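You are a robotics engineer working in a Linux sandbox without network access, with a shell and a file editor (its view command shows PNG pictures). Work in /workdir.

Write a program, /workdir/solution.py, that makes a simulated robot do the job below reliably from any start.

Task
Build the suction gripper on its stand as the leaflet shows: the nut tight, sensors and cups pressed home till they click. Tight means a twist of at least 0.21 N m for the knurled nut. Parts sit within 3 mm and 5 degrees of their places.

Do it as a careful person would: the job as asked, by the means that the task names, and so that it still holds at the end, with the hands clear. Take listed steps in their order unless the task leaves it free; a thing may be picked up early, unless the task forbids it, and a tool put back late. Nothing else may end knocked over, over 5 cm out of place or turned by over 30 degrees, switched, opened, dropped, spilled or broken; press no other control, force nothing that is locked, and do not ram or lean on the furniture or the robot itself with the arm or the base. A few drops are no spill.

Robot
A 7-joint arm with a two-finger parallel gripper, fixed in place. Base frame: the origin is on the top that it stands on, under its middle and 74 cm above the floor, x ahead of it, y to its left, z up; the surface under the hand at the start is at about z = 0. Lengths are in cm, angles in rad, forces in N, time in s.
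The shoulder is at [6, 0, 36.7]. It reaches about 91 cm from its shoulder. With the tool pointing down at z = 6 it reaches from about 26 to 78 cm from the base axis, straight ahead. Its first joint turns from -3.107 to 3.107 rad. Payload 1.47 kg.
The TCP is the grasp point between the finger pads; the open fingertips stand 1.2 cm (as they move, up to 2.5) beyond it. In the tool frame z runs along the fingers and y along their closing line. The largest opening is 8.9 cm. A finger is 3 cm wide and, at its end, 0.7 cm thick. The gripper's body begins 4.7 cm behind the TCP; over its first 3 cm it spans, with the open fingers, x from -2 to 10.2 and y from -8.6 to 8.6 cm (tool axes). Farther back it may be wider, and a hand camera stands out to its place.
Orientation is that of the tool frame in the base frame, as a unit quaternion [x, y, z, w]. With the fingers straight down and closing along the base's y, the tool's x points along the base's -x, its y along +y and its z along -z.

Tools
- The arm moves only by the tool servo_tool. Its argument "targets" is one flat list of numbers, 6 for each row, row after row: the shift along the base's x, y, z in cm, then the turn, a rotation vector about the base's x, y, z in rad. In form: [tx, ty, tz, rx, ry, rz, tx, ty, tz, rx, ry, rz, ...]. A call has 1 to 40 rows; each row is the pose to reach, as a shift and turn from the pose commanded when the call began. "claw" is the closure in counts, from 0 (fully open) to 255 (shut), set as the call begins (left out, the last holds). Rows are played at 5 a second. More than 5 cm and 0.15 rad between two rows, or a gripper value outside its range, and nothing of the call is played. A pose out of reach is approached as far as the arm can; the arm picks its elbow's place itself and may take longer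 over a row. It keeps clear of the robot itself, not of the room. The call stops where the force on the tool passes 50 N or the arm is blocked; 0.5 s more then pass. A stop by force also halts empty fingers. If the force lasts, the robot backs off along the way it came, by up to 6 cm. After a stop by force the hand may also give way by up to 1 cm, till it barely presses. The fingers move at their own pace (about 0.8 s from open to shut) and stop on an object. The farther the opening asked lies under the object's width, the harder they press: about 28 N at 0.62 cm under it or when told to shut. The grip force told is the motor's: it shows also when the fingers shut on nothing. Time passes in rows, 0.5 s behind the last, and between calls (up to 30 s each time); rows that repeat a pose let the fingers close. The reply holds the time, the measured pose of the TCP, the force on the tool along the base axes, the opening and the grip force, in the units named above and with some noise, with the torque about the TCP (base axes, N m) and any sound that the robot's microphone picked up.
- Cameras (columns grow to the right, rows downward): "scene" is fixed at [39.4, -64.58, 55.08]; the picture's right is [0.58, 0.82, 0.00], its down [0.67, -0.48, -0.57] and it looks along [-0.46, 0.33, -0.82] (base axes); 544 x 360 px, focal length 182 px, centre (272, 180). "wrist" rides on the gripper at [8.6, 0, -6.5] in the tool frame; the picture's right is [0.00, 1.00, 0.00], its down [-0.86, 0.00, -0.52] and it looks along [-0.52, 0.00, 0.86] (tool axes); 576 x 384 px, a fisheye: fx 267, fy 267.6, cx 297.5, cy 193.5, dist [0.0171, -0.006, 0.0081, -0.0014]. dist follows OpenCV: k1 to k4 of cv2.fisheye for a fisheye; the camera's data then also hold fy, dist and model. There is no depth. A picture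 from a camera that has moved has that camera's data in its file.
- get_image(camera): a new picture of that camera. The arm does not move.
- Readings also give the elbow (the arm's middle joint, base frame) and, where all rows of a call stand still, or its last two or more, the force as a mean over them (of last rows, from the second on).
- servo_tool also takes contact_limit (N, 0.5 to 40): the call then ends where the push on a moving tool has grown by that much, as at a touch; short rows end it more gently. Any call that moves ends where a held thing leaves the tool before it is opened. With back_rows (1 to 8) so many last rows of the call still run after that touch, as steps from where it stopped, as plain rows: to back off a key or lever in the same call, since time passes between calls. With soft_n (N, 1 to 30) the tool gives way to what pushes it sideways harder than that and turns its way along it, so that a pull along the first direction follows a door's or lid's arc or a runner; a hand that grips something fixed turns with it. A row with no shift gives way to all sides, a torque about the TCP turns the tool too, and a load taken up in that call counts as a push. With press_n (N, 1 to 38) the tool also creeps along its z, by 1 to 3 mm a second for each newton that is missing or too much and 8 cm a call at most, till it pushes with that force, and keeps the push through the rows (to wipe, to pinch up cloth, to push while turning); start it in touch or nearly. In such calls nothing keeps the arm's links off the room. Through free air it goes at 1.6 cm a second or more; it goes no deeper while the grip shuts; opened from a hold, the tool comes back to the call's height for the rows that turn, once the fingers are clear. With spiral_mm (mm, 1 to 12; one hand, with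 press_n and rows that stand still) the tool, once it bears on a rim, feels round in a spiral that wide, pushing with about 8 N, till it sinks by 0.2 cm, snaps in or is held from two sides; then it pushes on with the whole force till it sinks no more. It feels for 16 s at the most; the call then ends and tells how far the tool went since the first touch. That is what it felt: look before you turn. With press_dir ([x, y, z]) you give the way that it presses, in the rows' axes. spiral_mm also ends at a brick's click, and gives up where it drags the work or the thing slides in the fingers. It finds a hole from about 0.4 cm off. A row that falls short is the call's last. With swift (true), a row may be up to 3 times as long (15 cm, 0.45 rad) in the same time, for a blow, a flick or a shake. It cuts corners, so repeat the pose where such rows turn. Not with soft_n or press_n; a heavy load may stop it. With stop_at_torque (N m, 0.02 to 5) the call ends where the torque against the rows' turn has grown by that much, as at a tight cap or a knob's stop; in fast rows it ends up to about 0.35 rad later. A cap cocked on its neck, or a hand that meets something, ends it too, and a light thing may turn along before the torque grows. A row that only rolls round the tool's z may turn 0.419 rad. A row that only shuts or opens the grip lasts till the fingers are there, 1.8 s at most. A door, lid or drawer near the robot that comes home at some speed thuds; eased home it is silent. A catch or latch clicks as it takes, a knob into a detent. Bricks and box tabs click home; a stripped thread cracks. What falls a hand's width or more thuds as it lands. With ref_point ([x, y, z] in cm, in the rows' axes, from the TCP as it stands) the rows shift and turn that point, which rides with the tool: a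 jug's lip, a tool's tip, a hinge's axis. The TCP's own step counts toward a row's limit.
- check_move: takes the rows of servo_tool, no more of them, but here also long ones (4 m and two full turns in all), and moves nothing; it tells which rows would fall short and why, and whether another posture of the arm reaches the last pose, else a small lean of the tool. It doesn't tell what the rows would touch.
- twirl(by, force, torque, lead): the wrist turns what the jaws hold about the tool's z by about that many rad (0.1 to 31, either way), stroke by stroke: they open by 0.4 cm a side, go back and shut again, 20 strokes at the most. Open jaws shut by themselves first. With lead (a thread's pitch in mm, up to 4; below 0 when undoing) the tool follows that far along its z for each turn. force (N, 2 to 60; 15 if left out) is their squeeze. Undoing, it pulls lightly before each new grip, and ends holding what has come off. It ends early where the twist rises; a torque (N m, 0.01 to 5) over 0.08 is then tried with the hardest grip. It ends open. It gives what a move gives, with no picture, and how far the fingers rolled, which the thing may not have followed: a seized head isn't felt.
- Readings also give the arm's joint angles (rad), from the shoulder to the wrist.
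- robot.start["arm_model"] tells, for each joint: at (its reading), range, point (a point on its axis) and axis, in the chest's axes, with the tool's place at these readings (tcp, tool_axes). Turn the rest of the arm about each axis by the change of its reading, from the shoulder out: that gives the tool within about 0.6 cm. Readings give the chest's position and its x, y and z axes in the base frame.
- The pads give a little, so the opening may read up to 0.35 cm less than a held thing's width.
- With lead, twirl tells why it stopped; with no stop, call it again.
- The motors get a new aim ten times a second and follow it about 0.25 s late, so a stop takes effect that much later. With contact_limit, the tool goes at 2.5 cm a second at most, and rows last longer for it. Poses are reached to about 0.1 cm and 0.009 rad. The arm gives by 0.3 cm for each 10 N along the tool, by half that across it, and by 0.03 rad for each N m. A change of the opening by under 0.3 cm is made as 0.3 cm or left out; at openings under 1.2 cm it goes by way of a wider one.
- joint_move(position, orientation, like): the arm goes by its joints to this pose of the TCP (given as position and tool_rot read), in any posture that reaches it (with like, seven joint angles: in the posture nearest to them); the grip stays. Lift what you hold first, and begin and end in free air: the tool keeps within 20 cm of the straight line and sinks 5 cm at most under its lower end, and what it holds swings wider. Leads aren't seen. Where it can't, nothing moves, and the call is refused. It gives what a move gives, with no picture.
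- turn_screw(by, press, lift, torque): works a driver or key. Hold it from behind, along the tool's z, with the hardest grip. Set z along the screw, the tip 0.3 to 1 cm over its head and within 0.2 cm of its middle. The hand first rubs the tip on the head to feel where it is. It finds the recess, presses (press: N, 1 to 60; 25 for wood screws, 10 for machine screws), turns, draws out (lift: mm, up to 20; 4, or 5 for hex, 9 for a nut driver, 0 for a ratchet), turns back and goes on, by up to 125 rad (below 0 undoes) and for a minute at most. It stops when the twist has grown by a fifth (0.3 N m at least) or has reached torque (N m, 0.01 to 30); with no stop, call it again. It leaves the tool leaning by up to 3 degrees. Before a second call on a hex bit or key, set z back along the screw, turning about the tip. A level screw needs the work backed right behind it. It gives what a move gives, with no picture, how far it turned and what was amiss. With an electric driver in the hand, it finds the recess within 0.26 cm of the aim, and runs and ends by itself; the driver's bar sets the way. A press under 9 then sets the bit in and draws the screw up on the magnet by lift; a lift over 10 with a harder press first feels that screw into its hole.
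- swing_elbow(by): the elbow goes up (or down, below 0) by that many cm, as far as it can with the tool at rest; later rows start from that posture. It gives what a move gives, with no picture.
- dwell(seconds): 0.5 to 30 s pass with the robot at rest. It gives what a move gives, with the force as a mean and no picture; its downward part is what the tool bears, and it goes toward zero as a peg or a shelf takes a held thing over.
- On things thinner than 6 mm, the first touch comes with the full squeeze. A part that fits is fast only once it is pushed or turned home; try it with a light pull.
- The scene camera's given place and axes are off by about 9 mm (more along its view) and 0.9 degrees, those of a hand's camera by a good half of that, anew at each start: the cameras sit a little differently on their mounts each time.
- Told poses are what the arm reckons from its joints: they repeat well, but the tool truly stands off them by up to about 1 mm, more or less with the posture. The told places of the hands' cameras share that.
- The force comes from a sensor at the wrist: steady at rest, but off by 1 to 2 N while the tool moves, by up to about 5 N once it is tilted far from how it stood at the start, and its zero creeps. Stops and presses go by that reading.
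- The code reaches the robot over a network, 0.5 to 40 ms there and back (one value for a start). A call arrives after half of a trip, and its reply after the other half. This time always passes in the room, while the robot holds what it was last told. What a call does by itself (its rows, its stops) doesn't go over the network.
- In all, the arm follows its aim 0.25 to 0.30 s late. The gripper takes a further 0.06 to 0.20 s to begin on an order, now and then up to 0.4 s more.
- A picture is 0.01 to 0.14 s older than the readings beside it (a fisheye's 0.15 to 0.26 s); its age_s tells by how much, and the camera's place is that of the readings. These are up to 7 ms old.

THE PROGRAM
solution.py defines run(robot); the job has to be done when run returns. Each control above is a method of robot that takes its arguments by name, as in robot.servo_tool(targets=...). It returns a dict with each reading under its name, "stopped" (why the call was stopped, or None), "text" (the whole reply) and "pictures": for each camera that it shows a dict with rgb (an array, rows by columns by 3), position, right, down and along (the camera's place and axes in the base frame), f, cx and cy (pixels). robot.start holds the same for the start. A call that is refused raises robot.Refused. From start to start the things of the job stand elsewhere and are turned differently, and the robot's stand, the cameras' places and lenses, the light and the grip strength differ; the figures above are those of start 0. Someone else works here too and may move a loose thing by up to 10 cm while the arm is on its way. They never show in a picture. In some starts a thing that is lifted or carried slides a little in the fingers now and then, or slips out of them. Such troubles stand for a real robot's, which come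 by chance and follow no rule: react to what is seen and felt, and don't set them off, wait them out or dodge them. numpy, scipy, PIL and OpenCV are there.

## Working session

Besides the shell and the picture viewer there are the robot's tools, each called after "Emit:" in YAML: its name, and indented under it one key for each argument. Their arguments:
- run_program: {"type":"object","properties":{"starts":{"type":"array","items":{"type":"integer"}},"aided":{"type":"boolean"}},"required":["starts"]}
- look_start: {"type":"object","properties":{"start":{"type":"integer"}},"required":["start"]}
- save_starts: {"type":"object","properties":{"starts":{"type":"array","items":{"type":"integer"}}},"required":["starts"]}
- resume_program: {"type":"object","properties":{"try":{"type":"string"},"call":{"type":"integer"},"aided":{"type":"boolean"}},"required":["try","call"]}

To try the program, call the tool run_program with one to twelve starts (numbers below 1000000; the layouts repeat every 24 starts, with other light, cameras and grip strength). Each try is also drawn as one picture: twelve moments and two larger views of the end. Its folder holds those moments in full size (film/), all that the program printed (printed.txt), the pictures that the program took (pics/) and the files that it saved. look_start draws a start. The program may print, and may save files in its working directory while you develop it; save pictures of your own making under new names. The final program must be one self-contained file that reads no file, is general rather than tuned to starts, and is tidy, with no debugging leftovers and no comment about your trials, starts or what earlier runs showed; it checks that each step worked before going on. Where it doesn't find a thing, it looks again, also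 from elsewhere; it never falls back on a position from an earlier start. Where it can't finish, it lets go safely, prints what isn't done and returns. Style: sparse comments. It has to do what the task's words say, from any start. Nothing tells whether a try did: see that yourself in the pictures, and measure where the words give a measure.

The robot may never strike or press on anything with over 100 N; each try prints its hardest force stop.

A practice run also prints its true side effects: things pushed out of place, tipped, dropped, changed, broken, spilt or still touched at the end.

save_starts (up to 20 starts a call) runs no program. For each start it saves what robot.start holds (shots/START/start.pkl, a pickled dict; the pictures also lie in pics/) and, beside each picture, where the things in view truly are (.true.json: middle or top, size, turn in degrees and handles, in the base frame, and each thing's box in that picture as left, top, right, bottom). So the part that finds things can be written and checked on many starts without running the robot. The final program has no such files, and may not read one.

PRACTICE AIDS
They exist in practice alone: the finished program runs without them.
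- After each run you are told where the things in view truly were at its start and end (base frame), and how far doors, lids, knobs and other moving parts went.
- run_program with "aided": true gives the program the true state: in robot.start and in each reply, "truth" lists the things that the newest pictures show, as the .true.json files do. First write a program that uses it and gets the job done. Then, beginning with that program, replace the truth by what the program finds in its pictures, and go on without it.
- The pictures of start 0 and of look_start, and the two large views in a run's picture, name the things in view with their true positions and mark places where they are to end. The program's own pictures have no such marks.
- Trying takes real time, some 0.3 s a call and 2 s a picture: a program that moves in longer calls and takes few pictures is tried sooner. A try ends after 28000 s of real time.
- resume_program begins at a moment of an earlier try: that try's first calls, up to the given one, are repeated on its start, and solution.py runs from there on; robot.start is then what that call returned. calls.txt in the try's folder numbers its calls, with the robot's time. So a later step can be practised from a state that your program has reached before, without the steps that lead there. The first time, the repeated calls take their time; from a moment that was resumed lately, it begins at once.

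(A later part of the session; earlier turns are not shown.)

Emit:
run_program:
  starts: [46,47,48,49,50,51,52,53,54,55,56,57]

```text
start 46: the program ran to its end; ended at 768 s after 428 calls; force stops 0; side effects: none; picture: runs/036_start46/film.png
truly, at the start (base frame, cm): carrier frame middle [20.2, 20.5, 1.2], turned 117.0 degrees; guide frame middle [0.3, 36.8, 0.5], turned -41.0 degrees; cup stem middle [44.9, 36.9, 3.2], turned -12.0 degrees; cup stem middle [31.1, 18.1, 3.2], turned -25.0 degrees; cup stem middle [38.5, 15.7, 3.2], turned -27.0 degrees; cup stem middle [71.6, 24.7, 3.2], turned -17.0 degrees; suction cup middle [33.5, 12.6, 1.1], turned -45.0 degrees; suction cup middle [63.5, 10.5, 1.1], turned 20.0 degrees; suction cup middle [68.7, 16.2, 1.1], turned 21.0 degrees; suction cup middle [53.2, 30.0, 2.7], turned 149.0 degrees; board sensor middle [30.6, 36.8, 2.0], turned -8.0 degrees; board sensor middle [61.2, 49.3, 2.0], turned 178.0 degrees; knurled nut middle [51.0, 35.5, 0.8], turned -136.0 degrees
truly, at the end (base frame, cm): carrier frame middle [33.0, 26.5, 7.4], turned 0.0 degrees; guide frame middle [32.9, 26.4, 9.1], turned 180.0 degrees; cup stem middle [27.5, 30.7, 9.4], turned -54.0 degrees; cup stem middle [27.5, 22.3, 9.4], turned -59.0 degrees; cup stem middle [38.5, 22.3, 9.4], turned -53.0 degrees; cup stem middle [38.5, 30.7, 9.4], turned -34.0 degrees; suction cup middle [27.5, 22.3, 12.9], turned -69.0 degrees; suction cup middle [38.5, 22.3, 12.9], turned 10.0 degrees; suction cup middle [38.5, 30.7, 12.9], turned 6.0 degrees; suction cup middle [27.5, 30.7, 12.9], turned 117.0 degrees; board sensor middle [27.4, 26.5, 10.4], turned -64.0 degrees; board sensor middle [38.4, 26.4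, 10.4], turned 92.0 degrees; knurled nut middle [33.0, 26.5, 10.1], turned -85.0 degrees; leaflet middle [32.5, 53.1, 13.3], turned 1.0 degrees; parts holder middle [56.0, 25.5, 0.8], turned 0.0 degrees
the grip on the cup failed; trying again
The gripper is built.

start 47: the program ran to its end; ended at 794 s after 458 calls; force stops 0; side effects: none; picture: runs/036_start47/film.png
truly, at the start (base frame, cm): carrier frame middle [26.0, 20.0, 1.2], turned -177.0 degrees; guide frame middle [6.2, 40.5, 0.5], turned 10.0 degrees; cup stem middle [30.2, 40.3, 3.2], turned -112.0 degrees; cup stem middle [49.0, 12.0, 3.2], turned 163.0 degrees; cup stem middle [78.5, 16.6, 3.2], turned -85.0 degrees; cup stem middle [65.0, 17.2, 3.2], turned -57.0 degrees; suction cup middle [77.1, 36.4, 1.1], turned -39.0 degrees; suction cup middle [57.2, 37.0, 2.7], turned 5.0 degrees; suction cup middle [38.3, 32.7, 2.1], turned 137.0 degrees; suction cup middle [51.3, 39.8, 1.1], turned 118.0 degrees; board sensor middle [78.3, 42.7, 2.0], turned -179.0 degrees; board sensor middle [57.4, 43.7, 2.0], turned -101.0 degrees; knurled nut middle [49.5, 18.3, 0.8], turned -78.0 degrees
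truly, at the end (base frame, cm): carrier frame middle [43.0, 31.5, 7.4], turned -180.0 degrees; guide frame middle [43.0, 31.5, 9.1], turned 0.0 degrees; cup stem middle [37.6, 27.3, 9.4], turned -169.0 degrees; cup stem middle [37.6, 35.7, 9.4], turned 148.0 degrees; cup stem middle [48.6, 35.7, 9.4], turned -98.0 degrees; cup stem middle [48.6, 27.3, 9.4], turned -73.0 degrees; suction cup middle [48.6, 35.7, 12.9], turned -36.0 degrees; suction cup middle [37.6, 27.3, 12.9], turned -30.0 degrees; suction cup middle [37.6, 35.7, 12.9], turned 149.0 degrees; suction cup middle [48.6, 27.3, 12.9], turned 77.0 degrees; board sensor middle [48.5, 31.5, 10.4], turned 150.0 degrees; board sensor middle [37.5, 31.5, 10.4], turned -126.0 degrees; knurled nut middle [43.0, 31.5, 10.1], turned -144.0 degrees; leaflet middle [43.0, 57.4, 13.3], turned 0.0 degrees; parts holder middle [65.2, 32.4, 0.8], turned -4.0 degrees
The gripper is built.

start 48: the program ran to its end; ended at 765 s after 429 calls; force stops 0; side effects: none; picture: runs/036_start48/film.png
truly, at the start (base frame, cm): carrier frame middle [33.7, -17.4, 1.2], turned -179.0 degrees; guide frame middle [31.1, 0.1, 0.5], turned -91.0 degrees; cup stem middle [22.8, -36.9, 3.2], turned 55.0 degrees; cup stem middle [41.7, -29.8, 3.2], turned 34.0 degrees; cup stem middle [10.6, -54.4, 3.2], turned 148.0 degrees; cup stem middle [52.4, -56.1, 3.2], turned -155.0 degrees; suction cup middle [37.9, -35.9, 1.1], turned 86.0 degrees; suction cup middle [42.3, -43.4, 1.1], turned -71.0 degrees; suction cup middle [31.4, -64.4, 2.7], turned -83.0 degrees; suction cup middle [43.9, -54.7, 1.1], turned -116.0 degrees; board sensor middle [16.4, -66.1, 2.0], turned 152.0 degrees; board sensor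 middle [36.6, -40.2, 2.0], turned -101.0 degrees; knurled nut middle [29.7, -51.5, 2.4], turned -164.0 degrees; leaflet middle [56.9, -30.8, 13.3], turned -90.0 degrees
truly, at the end (base frame, cm): carrier frame middle [31.5, -32.9, 7.4], turned 89.0 degrees; guide frame middle [31.6, -33.0, 9.1], turned 90.0 degrees; cup stem middle [27.4, -27.4, 9.4], turned 14.0 degrees; cup stem middle [35.8, -27.5, 9.4], turned -13.0 degrees; cup stem middle [27.3, -38.4, 9.4], turned 146.0 degrees; cup stem middle [35.7, -38.5, 9.4], turned 103.0 degrees; suction cup middle [27.3, -38.4, 12.9], turned -12.0 degrees; suction cup middle [27.4, -27.4, 12.9], turned -95.0 degrees; suction cup middle [35.7, -38.5, 12.9], turned -105.0 degrees; suction cup middle [35.8, -27.5, 12.9], turned -166.0 degrees; board sensor middle [31.6, -38.5, 10.4], turned 143.0 degrees; board sensor middle [31.6, -27.5, 10.4], turned -139.0 degrees; knurled nut middle [31.5, -33.0, 10.1], turned 133.0 degrees; leaflet middle [56.9, -30.8, 13.3], turned -90.0 degrees; parts holder middle [30.7, -55.1, 0.8], turned -88.0 degrees
The gripper is built.

start 49: the program ran to its end; ended at 880 s after 486 calls; force stops 0; side effects: none; picture: runs/036_start49/film.png
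truly, at the start (base frame, cm): carrier frame middle [25.1, 26.7, 1.2], turned 2.0 degrees; guide frame middle [28.9, 8.9, 0.5], turned -73.0 degrees; cup stem middle [35.2, 25.9, 3.2], turned 136.0 degrees; cup stem middle [82.3, 33.3, 3.2], turned 176.0 degrees; cup stem middle [70.7, 3.3, 3.2], turned 3.0 degrees; cup stem middle [57.2, 32.0, 3.2], turned 72.0 degrees; suction cup middle [52.5, 16.0, 1.1], turned -113.0 degrees; suction cup middle [47.3, 28.2, 1.1], turned 69.0 degrees; suction cup middle [85.6, 15.1, 1.1], turned -151.0 degrees; suction cup middle [72.4, 9.6, 1.1], turned -177.0 degrees; board sensor middle [41.1, 29.5, 2.0], turned -15.0 degrees; board sensor middle [65.1, 32.1, 2.0], turned 17.0 degrees; knurled nut middle [46.1, 13.5, 0.8], turned 77.0 degrees; leaflet middle [48.0, 47.4, 13.3], turned 0.0 degrees; parts holder middle [66.7, 18.2, 0.8], turned 3.0 degrees
truly, at the end (base frame, cm): carrier frame middle [48.0, 21.5, 7.4], turned -1.0 degrees; guide frame middle [48.1, 21.5, 9.1], turned 179.0 degrees; cup stem middle [42.5, 17.4, 9.4], turned 91.0 degrees; cup stem middle [53.7, 25.6, 9.4], turned 151.0 degrees; cup stem middle [53.5, 17.2, 9.4], turned 0.0 degrees; cup stem middle [42.6, 25.8, 9.4], turned 37.0 degrees; suction cup middle [42.6, 25.8, 12.9], turned -87.0 degrees; suction cup middle [42.5, 17.4, 12.9], turned -35.0 degrees; suction cup middle [53.7, 25.6, 12.9], turned -161.0 degrees; suction cup middle [53.5, 17.2, 12.9], turned 81.0 degrees; board sensor middle [42.6, 21.6, 10.4], turned -55.0 degrees; board sensor middle [53.6, 21.4, 10.4], turned -12.0 degrees; knurled nut middle [48.0, 21.5, 10.1], turned -67.0 degrees; leaflet middle [48.0, 47.4, 13.3], turned 0.0 degrees; parts holder middle [66.7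, 18.2, 0.8], turned 3.0 degrees
The gripper is built.

start 50: the program ran to its end; ended at 947 s after 542 calls; force stops 0; side effects: none; picture: runs/036_start50/film.png
truly, at the start (base frame, cm): carrier frame middle [19.2, 20.9, 1.2], turned -108.0 degrees; guide frame middle [1.9, 28.2, 0.5], turned 20.0 degrees; cup stem middle [73.5, 43.9, 3.2], turned -141.0 degrees; cup stem middle [22.2, 34.2, 3.2], turned -26.0 degrees; cup stem middle [47.7, 21.0, 3.2], turned 144.0 degrees; cup stem middle [62.8, 9.5, 3.2], turned 50.0 degrees; suction cup middle [35.8, 34.4, 1.1], turned 66.0 degrees; suction cup middle [58.2, 13.0, 1.1], turned -1.0 degrees; suction cup middle [53.2, 39.0, 1.1], turned 112.0 degrees; suction cup middle [65.7, 28.0, 2.7], turned 3.0 degrees; board sensor middle [70.0, 8.5, 2.0], turned 108.0 degrees; board sensor middle [37.9, 39.1, 2.0], turned -10.0 degrees; knurled nut middle [45.9, 14.2, 0.8], turned -133.0 degrees; parts holder middle [64.2, 27.1, 0.8], turned 0.0 degrees
truly, at the end (base frame, cm): carrier frame middle [38.0, 26.5, 7.4], turned -179.0 degrees; guide frame middle [37.9, 26.5, 9.1], turned -179.0 degrees; cup stem middle [43.5, 30.8, 9.4], turned 12.0 degrees; cup stem middle [32.6, 22.3, 9.4], turned 124.0 degrees; cup stem middle [43.6, 22.3, 9.4], turned 40.0 degrees; suction cup middle [32.6, 22.3, 12.9], turned 2.0 degrees; suction cup middle [43.6, 22.3, 12.9], turned -13.0 degrees; suction cup middle [32.5, 30.7, 12.9], turned 177.0 degrees; suction cup middle [43.5, 30.8, 12.9], turned -21.0 degrees; board sensor middle [43.4, 26.6, 10.4], turned 101.0 degrees; board sensor middle [32.4, 26.4, 10.4], turned -45.0 degrees; knurled nut middle [38.0, 26.5, 10.1], turned -169.0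 degrees; leaflet middle [38.0, 52.4, 13.3], turned 0.0 degrees; parts holder middle [64.2, 27.1, 0.8], turned 0.0 degrees
the stem slipped out; trying again
the stem slipped out; trying again
The gripper is built.

start 51: the program ran to its end; ended at 808 s after 445 calls; force stops 0; side effects: none; picture: runs/036_start51/film.png
truly, at the start (base frame, cm): carrier frame middle [19.0, 22.0, 1.2], turned -60.0 degrees; guide frame middle [6.9, 39.1, 0.5], turned 5.0 degrees; cup stem middle [34.7, 38.6, 3.2], turned -133.0 degrees; cup stem middle [53.6, 42.1, 3.2], turned 38.0 degrees; cup stem middle [34.2, 44.3, 3.2], turned -80.0 degrees; cup stem middle [39.4, 20.4, 3.2], turned 112.0 degrees; suction cup middle [67.9, 19.5, 1.1], turned -153.0 degrees; suction cup middle [33.9, 15.9, 1.1], turned 138.0 degrees; suction cup middle [41.1, 27.4, 1.1], turned 102.0 degrees; suction cup middle [48.8, 44.8, 1.1], turned -89.0 degrees; board sensor middle [22.2, 35.5, 2.0], turned 55.0 degrees; board sensor middle [40.3, 44.5, 2.0], turned 77.0 degrees; knurled nut middle [61.1, 44.8, 0.8], turned 101.0 degrees; leaflet middle [33.0, 57.4, 13.3], turned 0.0 degrees; parts holder middle [56.0, 30.5, 0.8], turned 0.0 degrees
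truly, at the end (base frame, cm): carrier frame middle [33.0, 31.5, 7.4], turned 0.0 degrees; guide frame middle [33.0, 31.5, 9.1], turned 0.0 degrees; cup stem middle [27.6, 27.3, 9.4], turned 125.0 degrees; cup stem middle [38.6, 27.3, 9.4], turned 81.0 degrees; suction cup middle [38.6, 35.7, 12.9], turned -171.0 degrees; suction cup middle [27.6, 27.3, 12.9], turned 109.0 degrees; suction cup middle [38.6, 27.3, 12.9], turned 68.0 degrees; suction cup middle [27.5, 35.7, 12.9], turned -90.0 degrees; board sensor middle [38.5, 31.5, 10.4], turned -9.0 degrees; board sensor middle [27.5, 31.5, 10.4], turned 55.0 degrees; knurled nut middle [33.0, 31.5, 10.1], turned 30.0 degrees; leaflet middle [33.0, 57.4, 13.3], turned 0.0 degrees; parts holder middle [56.0, 30.5, 0.8], turned 0.0 degrees
the grip on the cup failed; trying again
The gripper is built.

start 52: the program ran to its end; ended at 859 s after 483 calls; force stops 0; side effects: none; picture: runs/036_start52/film.png
truly, at the start (base frame, cm): carrier frame middle [28.8, 26.2, 1.2], turned -59.0 degrees; guide frame middle [7.9, 26.6, 0.5], turned 18.0 degrees; cup stem middle [76.7, 32.4, 3.2], turned -65.0 degrees; cup stem middle [69.6, -1.3, 3.2], turned -118.0 degrees; cup stem middle [70.3, 3.5, 3.2], turned 102.0 degrees; cup stem middle [45.9, 30.3, 3.2], turned 168.0 degrees; suction cup middle [50.5, 15.9, 1.1], turned 79.0 degrees; suction cup middle [46.2, 8.6, 1.1], turned 53.0 degrees; suction cup middle [80.8, 23.0, 1.1], turned 67.0 degrees; suction cup middle [65.4, 9.0, 1.1], turned 83.0 degrees; board sensor middle [60.9, 33.1, 2.0], turned -4.0 degrees; board sensor middle [70.5, 34.1, 2.0], turned -153.0 degrees; knurled nut middle [66.3, 16.0, 2.4], turned 11.0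 degrees; parts holder middle [68.8, 19.8, 0.8], turned -1.0 degrees
truly, at the end (base frame, cm): carrier frame middle [48.0, 21.5, 7.4], turned 180.0 degrees; guide frame middle [48.1, 21.5, 9.1], turned 179.0 degrees; cup stem middle [53.6, 25.7, 9.4], turned -98.0 degrees; cup stem middle [53.5, 17.2, 9.4], turned -119.0 degrees; cup stem middle [42.5, 17.4, 9.4], turned 128.0 degrees; suction cup middle [42.6, 25.7, 12.9], turned -15.0 degrees; suction cup middle [42.5, 17.4, 12.9], turned 56.0 degrees; suction cup middle [53.6, 25.7, 12.9], turned 64.0 degrees; suction cup middle [53.5, 17.2, 12.9], turned 14.0 degrees; board sensor middle [42.6, 21.6, 10.4], turned -34.0 degrees; board sensor middle [53.6, 21.4, 10.4], turned -170.0 degrees; knurled nut middle [48.0, 21.5, 10.1], turned -29.0 degrees; leaflet middle [50.6, 47.5, 13.3], turned 0.0 degrees; parts holder middle [68.8, 19.8, 0.8], turned -1.0 degrees
The gripper is built.

start 53: the program ran to its end; ended at 819 s after 455 calls; force stops 0; side effects: none; picture: runs/036_start53/film.png
truly, at the start (base frame, cm): carrier frame middle [33.6, 10.1, 1.2], turned 127.0 degrees; guide frame middle [20.4, 29.6, 0.5], turned 92.0 degrees; cup stem middle [52.3, 8.1, 3.2], turned -95.0 degrees; cup stem middle [72.1, 44.6, 3.2], turned 73.0 degrees; cup stem middle [72.6, 14.3, 3.2], turned -70.0 degrees; cup stem middle [49.3, 16.2, 3.2], turned -74.0 degrees; suction cup middle [68.0, 34.9, 1.1], turned -96.0 degrees; suction cup middle [42.5, 36.1, 1.1], turned 167.0 degrees; suction cup middle [50.0, 30.4, 1.1], turned 90.0 degrees; suction cup middle [57.9, 11.6, 1.1], turned 96.0 degrees; board sensor middle [62.3, 12.4, 2.0], turned 126.0 degrees; board sensor middle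 [58.9, -1.5, 2.0], turned 45.0 degrees; knurled nut middle [77.2, 14.4, 0.8], turned 123.0 degrees
truly, at the end (base frame, cm): carrier frame middle [43.0, 26.5, 7.4], turned -179.0 degrees; guide frame middle [43.0, 26.4, 9.1], turned 1.0 degrees; cup stem middle [37.5, 30.6, 9.4], turned -103.0 degrees; cup stem middle [48.6, 22.4, 9.4], turned -80.0 degrees; cup stem middle [37.6, 22.2, 9.4], turned -95.0 degrees; suction cup middle [48.5, 30.8, 12.9], turned 174.0 degrees; suction cup middle [37.6, 22.2, 12.9], turned 167.0 degrees; suction cup middle [48.6, 22.4, 12.9], turned 72.0 degrees; suction cup middle [37.5, 30.6, 12.9], turned 83.0 degrees; board sensor middle [37.5, 26.3, 10.4], turned 115.0 degrees; board sensor middle [48.5, 26.5, 10.4], turned 47.0 degrees; knurled nut middle [43.0, 26.5, 10.1], turned 79.0 degrees; leaflet middle [39.1, 50.7, 13.3], turned -1.0 degrees; parts holder middle [66.0, 25.5, 0.8], turned 0.0 degrees
The gripper is built.

start 54: the program ran to its end; ended at 848 s after 497 calls; force stops 0; side effects: none; picture: runs/036_start54/film.png
truly, at the start (base frame, cm): carrier frame middle [20.2, 16.6, 1.2], turned -2.0 degrees; guide frame middle [1.5, 27.5, 0.5], turned 9.0 degrees; cup stem middle [45.8, 34.1, 3.2], turned -59.0 degrees; cup stem middle [45.4, 9.2, 3.2], turned 71.0 degrees; cup stem middle [68.9, 8.2, 3.2], turned 125.0 degrees; cup stem middle [78.4, 29.1, 3.2], turned -125.0 degrees; suction cup middle [63.2, 10.6, 1.1], turned -12.0 degrees; suction cup middle [54.0, 15.0, 1.1], turned -60.0 degrees; suction cup middle [43.4, 22.3, 2.1], turned -7.0 degrees; suction cup middle [41.5, 17.1, 1.1], turned 88.0 degrees; board sensor middle [58.0, 44.3, 2.0], turned -131.0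 degrees; board sensor middle [45.0, 28.7, 2.0], turned 116.0 degrees; knurled nut middle [65.7, 22.9, 2.4], turned -170.0 degrees
truly, at the end (base frame, cm): carrier frame middle [38.0, 26.5, 7.4], turned 0.0 degrees; guide frame middle [38.0, 26.5, 9.1], turned 0.0 degrees; cup stem middle [32.6, 30.7, 9.4], turned -99.0 degrees; cup stem middle [32.6, 22.3, 9.4], turned 57.0 degrees; cup stem middle [43.6, 22.3, 9.4], turned 118.0 degrees; suction cup middle [32.6, 30.7, 12.9], turned -23.0 degrees; suction cup middle [32.6, 22.3, 12.9], turned -137.0 degrees; suction cup middle [43.6, 22.3, 12.9], turned 9.0 degrees; suction cup middle [43.6, 30.7, 12.9], turned 61.0 degrees; board sensor middle [32.5, 26.6, 10.4], turned -156.0 degrees; board sensor middle [43.5, 26.5, 10.4], turned 93.0 degrees; knurled nut middle [38.0, 26.5, 10.1], turned 140.0 degrees; leaflet middle [30.6, 48.0, 13.3], turned -2.0 degrees; parts holder middle [61.0, 25.5, 0.8], turned 0.0 degrees
The gripper is built.

start 55: the program ran to its end; ended at 903 s after 501 calls; force stops 0; side effects: none; picture: runs/036_start55/film.png
truly, at the start (base frame, cm): carrier frame middle [31.2, 9.8, 1.2], turned 57.0 degrees; guide frame middle [22.6, -6.0, 0.5], turned 44.0 degrees; cup stem middle [55.0, 19.8, 3.2], turned 66.0 degrees; cup stem middle [41.4, 36.1, 3.2], turned -37.0 degrees; cup stem middle [70.9, 24.0, 3.2], turned 116.0 degrees; suction cup middle [45.7, 16.2, 1.1], turned -155.0 degrees; suction cup middle [39.7, 17.2, 1.1], turned -159.0 degrees; suction cup middle [35.6, 33.1, 1.1], turned -145.0 degrees; suction cup middle [72.3, 45.6, 1.1], turned 95.0 degrees; board sensor middle [29.8, 21.9, 2.0], turned -46.0 degrees; board sensor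 middle [55.6, 26.8, 2.0], turned 93.0 degrees; knurled nut middle [63.5, 32.8, 0.8], turned 99.0 degrees; leaflet middle [20.9, 43.4, 13.3], turned 40.0 degrees
truly, at the end (base frame, cm): carrier frame middle [39.9, 27.9, 7.4], turned 45.0 degrees; guide frame middle [40.0, 27.9, 9.1], turned 45.0 degrees; cup stem middle [39.0, 21.1, 9.4], turned 91.0 degrees; cup stem middle [33.1, 27.1, 9.4], turned -36.0 degrees; cup stem middle [40.9, 34.8, 9.4], turned -35.0 degrees; cup stem middle [46.8, 28.8, 9.4], turned 145.0 degrees; suction cup middle [39.0, 21.1, 12.9], turned -124.0 degrees; suction cup middle [33.1, 27.1, 12.9], turned -170.0 degrees; suction cup middle [46.8, 28.8, 12.9], turned 136.0 degrees; suction cup middle [40.9, 34.8, 12.9], turned 105.0 degrees; board sensor middle [43.9, 31.8, 10.4], turned -42.0 degrees; board sensor middle [36.1, 24.1, 10.4], turned 110.0 degrees; knurled nut middle [39.9, 27.9, 10.1], turned 86.0 degrees; leaflet middle [20.9, 43.4, 13.3], turned 40.0 degrees; parts holder middle [56.9, 43.5, 0.8], turned 45.0 degrees
The gripper is built.

start 56: the program ran to its end; ended at 1113 s after 678 calls; force stops 0; side effects: none; picture: runs/036_start56/film.png
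truly, at the start (base frame, cm): carrier frame middle [30.4, 21.4, 1.2], turned 24.0 degrees; guide frame middle [10.3, 33.8, 0.5], turned -101.0 degrees; cup stem middle [43.1, 3.7, 3.2], turned -172.0 degrees; cup stem middle [51.1, 0.5, 3.2], turned -85.0 degrees; cup stem middle [86.6, 8.3, 3.2], turned -113.0 degrees; cup stem middle [55.0, 27.0, 3.2], turned -133.0 degrees; suction cup middle [81.7, 11.7, 2.7], turned -64.0 degrees; suction cup middle [58.0, 12.0, 1.1], turned 90.0 degrees; suction cup middle [49.1, 25.1, 1.1], turned -103.0 degrees; suction cup middle [71.0, 27.7, 1.1], turned -58.0 degrees; board sensor middle [77.0, 29.0, 2.0], turned 65.0 degrees; board sensor middle [48.0, 6.6, 2.0], turned 42.0 degrees; knurled nut middle [44.5, 26.8, 0.8], turned 75.0 degrees
truly, at the end (base frame, cm): carrier frame middle [48.0, 16.5, 7.4], turned 0.0 degrees; guide frame middle [48.1, 16.5, 9.1], turned -180.0 degrees; cup stem middle [42.6, 12.3, 9.4], turned -178.0 degrees; cup stem middle [53.6, 12.3, 9.4], turned -85.0 degrees; cup stem middle [53.5, 20.8, 9.4], turned -119.0 degrees; suction cup middle [53.5, 20.8, 12.9], turned -72.0 degrees; suction cup middle [42.5, 20.7, 12.9], turned 77.0 degrees; suction cup middle [42.6, 12.3, 12.9], turned -118.0 degrees; suction cup middle [53.6, 12.3, 12.9], turned 134.0 degrees; board sensor middle [53.6, 16.5, 10.4], turned 44.0 degrees; board sensor middle [42.6, 16.4, 10.4], turned 34.0 degrees; knurled nut middle [48.0, 16.5, 10.1], turned 6.0 degrees; leaflet middle [50.4, 42.5, 13.3], turned -1.0 degrees; parts holder middle [72.1, 15.5, 0.8], turned -4.0 degrees
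the stem slipped out; trying again
the grip on the guide failed; trying again
the guide slipped out; trying again
the guide slipped out; trying again
the cup slipped out; trying again
The gripper is built.

start 57: the program ran to its end; ended at 828 s after 463 calls; force stops 0; side effects: none; picture: runs/036_start57/film.png
truly, at the start (base frame, cm): carrier frame middle [13.3, 30.3, 1.2], turned 3.0 degrees; guide frame middle [-7.3, 28.5, 0.5], turned 31.0 degrees; cup stem middle [33.5, 34.9, 3.2], turned -99.0 degrees; cup stem middle [26.7, 37.6, 3.2], turned 49.0 degrees; cup stem middle [37.2, 20.4, 3.2], turned 57.0 degrees; cup stem middle [41.7, 32.0, 3.2], turned 140.0 degrees; suction cup middle [50.6, 11.7, 1.1], turned 148.0 degrees; suction cup middle [43.0, 25.8, 1.1], turned -141.0 degrees; suction cup middle [41.4, 12.4, 1.1], turned -76.0 degrees; suction cup middle [70.8, 33.4, 1.1], turned -78.0 degrees; board sensor middle [62.4, 13.4, 2.0], turned 152.0 degrees; board sensor middle [58.7, 41.7, 2.0], turned -99.0 degrees; knurled nut middle [63.5, 29.8, 2.4], turned -13.0 degrees; leaflet middle [34.2, 52.5, 13.3], turned 1.0 degrees
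truly, at the end (base frame, cm): carrier frame middle [33.1, 26.5, 7.4], turned -1.0 degrees; guide frame middle [33.0, 26.5, 9.1], turned -1.0 degrees; cup stem middle [27.5, 22.4, 9.4], turned -152.0 degrees; cup stem middle [27.6, 30.8, 9.4], turned 3.0 degrees; cup stem middle [38.7, 30.6, 9.4], turned 24.0 degrees; cup stem middle [38.5, 22.2, 9.4], turned 97.0 degrees; suction cup middle [27.6, 30.8, 12.9], turned 133.0 degrees; suction cup middle [38.5, 22.2, 12.9], turned -172.0 degrees; suction cup middle [27.5, 22.4, 12.9], turned -96.0 degrees; suction cup middle [38.7, 30.6, 12.9], turned -105.0 degrees; board sensor middle [38.5, 26.4, 10.4], turned 144.0 degrees; board sensor middle [27.5, 26.6, 10.4], turned -106.0 degrees; knurled nut middle [33.0, 26.5, 10.1], turned -68.0 degrees; leaflet middle [34.2, 52.5, 13.3], turned 1.0 degrees; parts holder middle [56.0, 25.5, 0.8], turned 0.0 degrees
The gripper is built.
```

View /workdir/runs/036_start56/film.png

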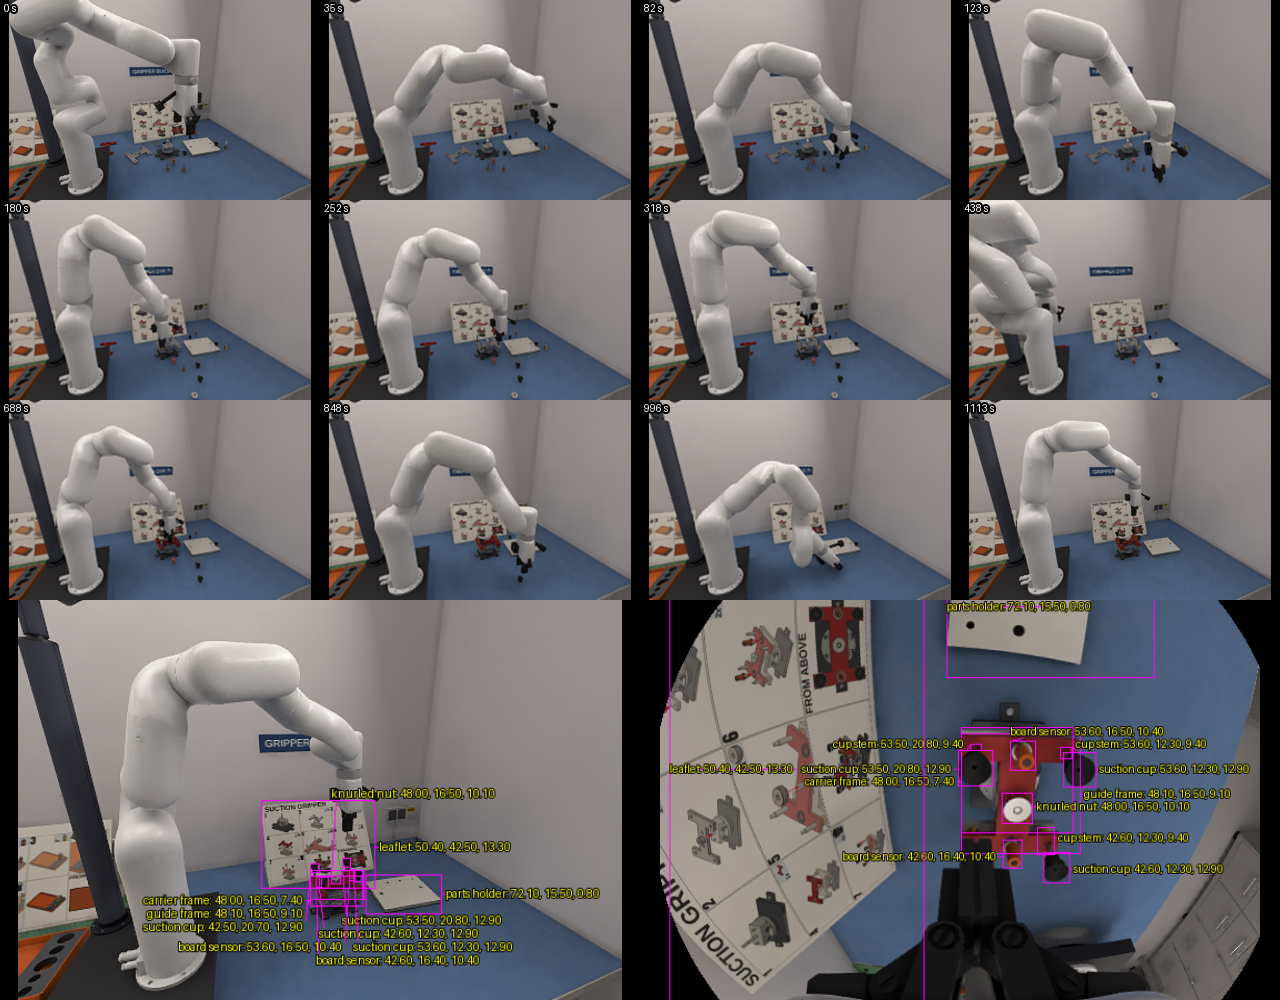

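```bash
cd /workdir; ls runs/036_start56 runs/036_start56/film | head -40; grep -n "twirl" runs/036_start56/calls.txt | cut -c1-300; head -3 runs/036_start56/calls.txt | cut -c1-300
```

```text
runs/036_start56:
calls.txt
film
film.png
pics
printed.txt
solution.py

runs/036_start56/film:
00_0s.png
01_35s.png
02_82s.png
03_123s.png
04_180s.png
05_252s.png
06_318s.png
07_438s.png
08_688s.png
09_848s.png
10_996s.png
11_1113s.png
366:366 592.5 s twirl
367:367 653.2 s twirl
368:368 688.4 s twirl
369:369 700.5 s twirl
1 0.0 s get_image
2 5.3 s servo_tool
3 7.2 s servo_tool
```

```bash
cd /workdir; grep -h -B4 "tight at" runs/034_start104/log.txt runs/034_start111/log.txt | cut -c1-420; grep -h "tight at" runs/03[0-4]*/log.txt | sort | uniq -c | sort -k4 -n | awk '{printf "%s×%s ",$4,$1}'
```

```text
     |573 936.5 [48.0, 16.41, 12.47] F [-0.3, -0.3, -0.2] w 4.09 ['fingers rolled: 18.85', 'strokes: 7']
     |574 996.9 [48.09, 16.47, 12.14] F [-0.4, 0.1, 0.1] w 4.09 ['fingers rolled: 15.708', 'strokes: 6']
     |575 1032.1 [48.09, 16.47, 12.04] F [-0.2, -0.6, -0.4] w 4.09 ['fingers rolled: 3.892', 'strokes: 4', 'stopped: the twist at the wrist rose to the torque asked for']
     |577 1045.0 [48.08, 16.44, 12.29] F [-0.4, -0.1, -0.3] w 4.12 ['fingers rolled: 0.017', 'strokes: 2', 'stopped: the twist at the wrist rose to the torque asked for']
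   tight at 0.05
--
     |425 697.2 [28.07, 31.34, 12.59] F [0.0, 0.7, -0.2] w 4.08 ['fingers rolled: 17.453', 'strokes: 7']
     |426 757.1 [28.09, 31.43, 12.31] F [0.1, 0.4, -0.3] w 4.08 ['fingers rolled: 15.708', 'strokes: 6']
     |427 793.0 [28.08, 31.41, 12.21] F [0.0, 0.3, -0.3] w 4.08 ['fingers rolled: 5.428', 'strokes: 4', 'stopped: the twist at the wrist rose to the torque asked for']
     |428 804.9 [28.09, 31.42, 12.19] F [0.0, 0.3, -0.2] w 4.12 ['fingers rolled: 0.017', 'strokes: 2', 'stopped: the twist at the wrist rose to the torque asked for']
   tight at -0.05
-0.05×1 -0.04×1 0.02×1 0.05×3 0.06×1 0.08×2 0.11×3 0.12×1 0.15×2 0.25×1 0.42×1 
```

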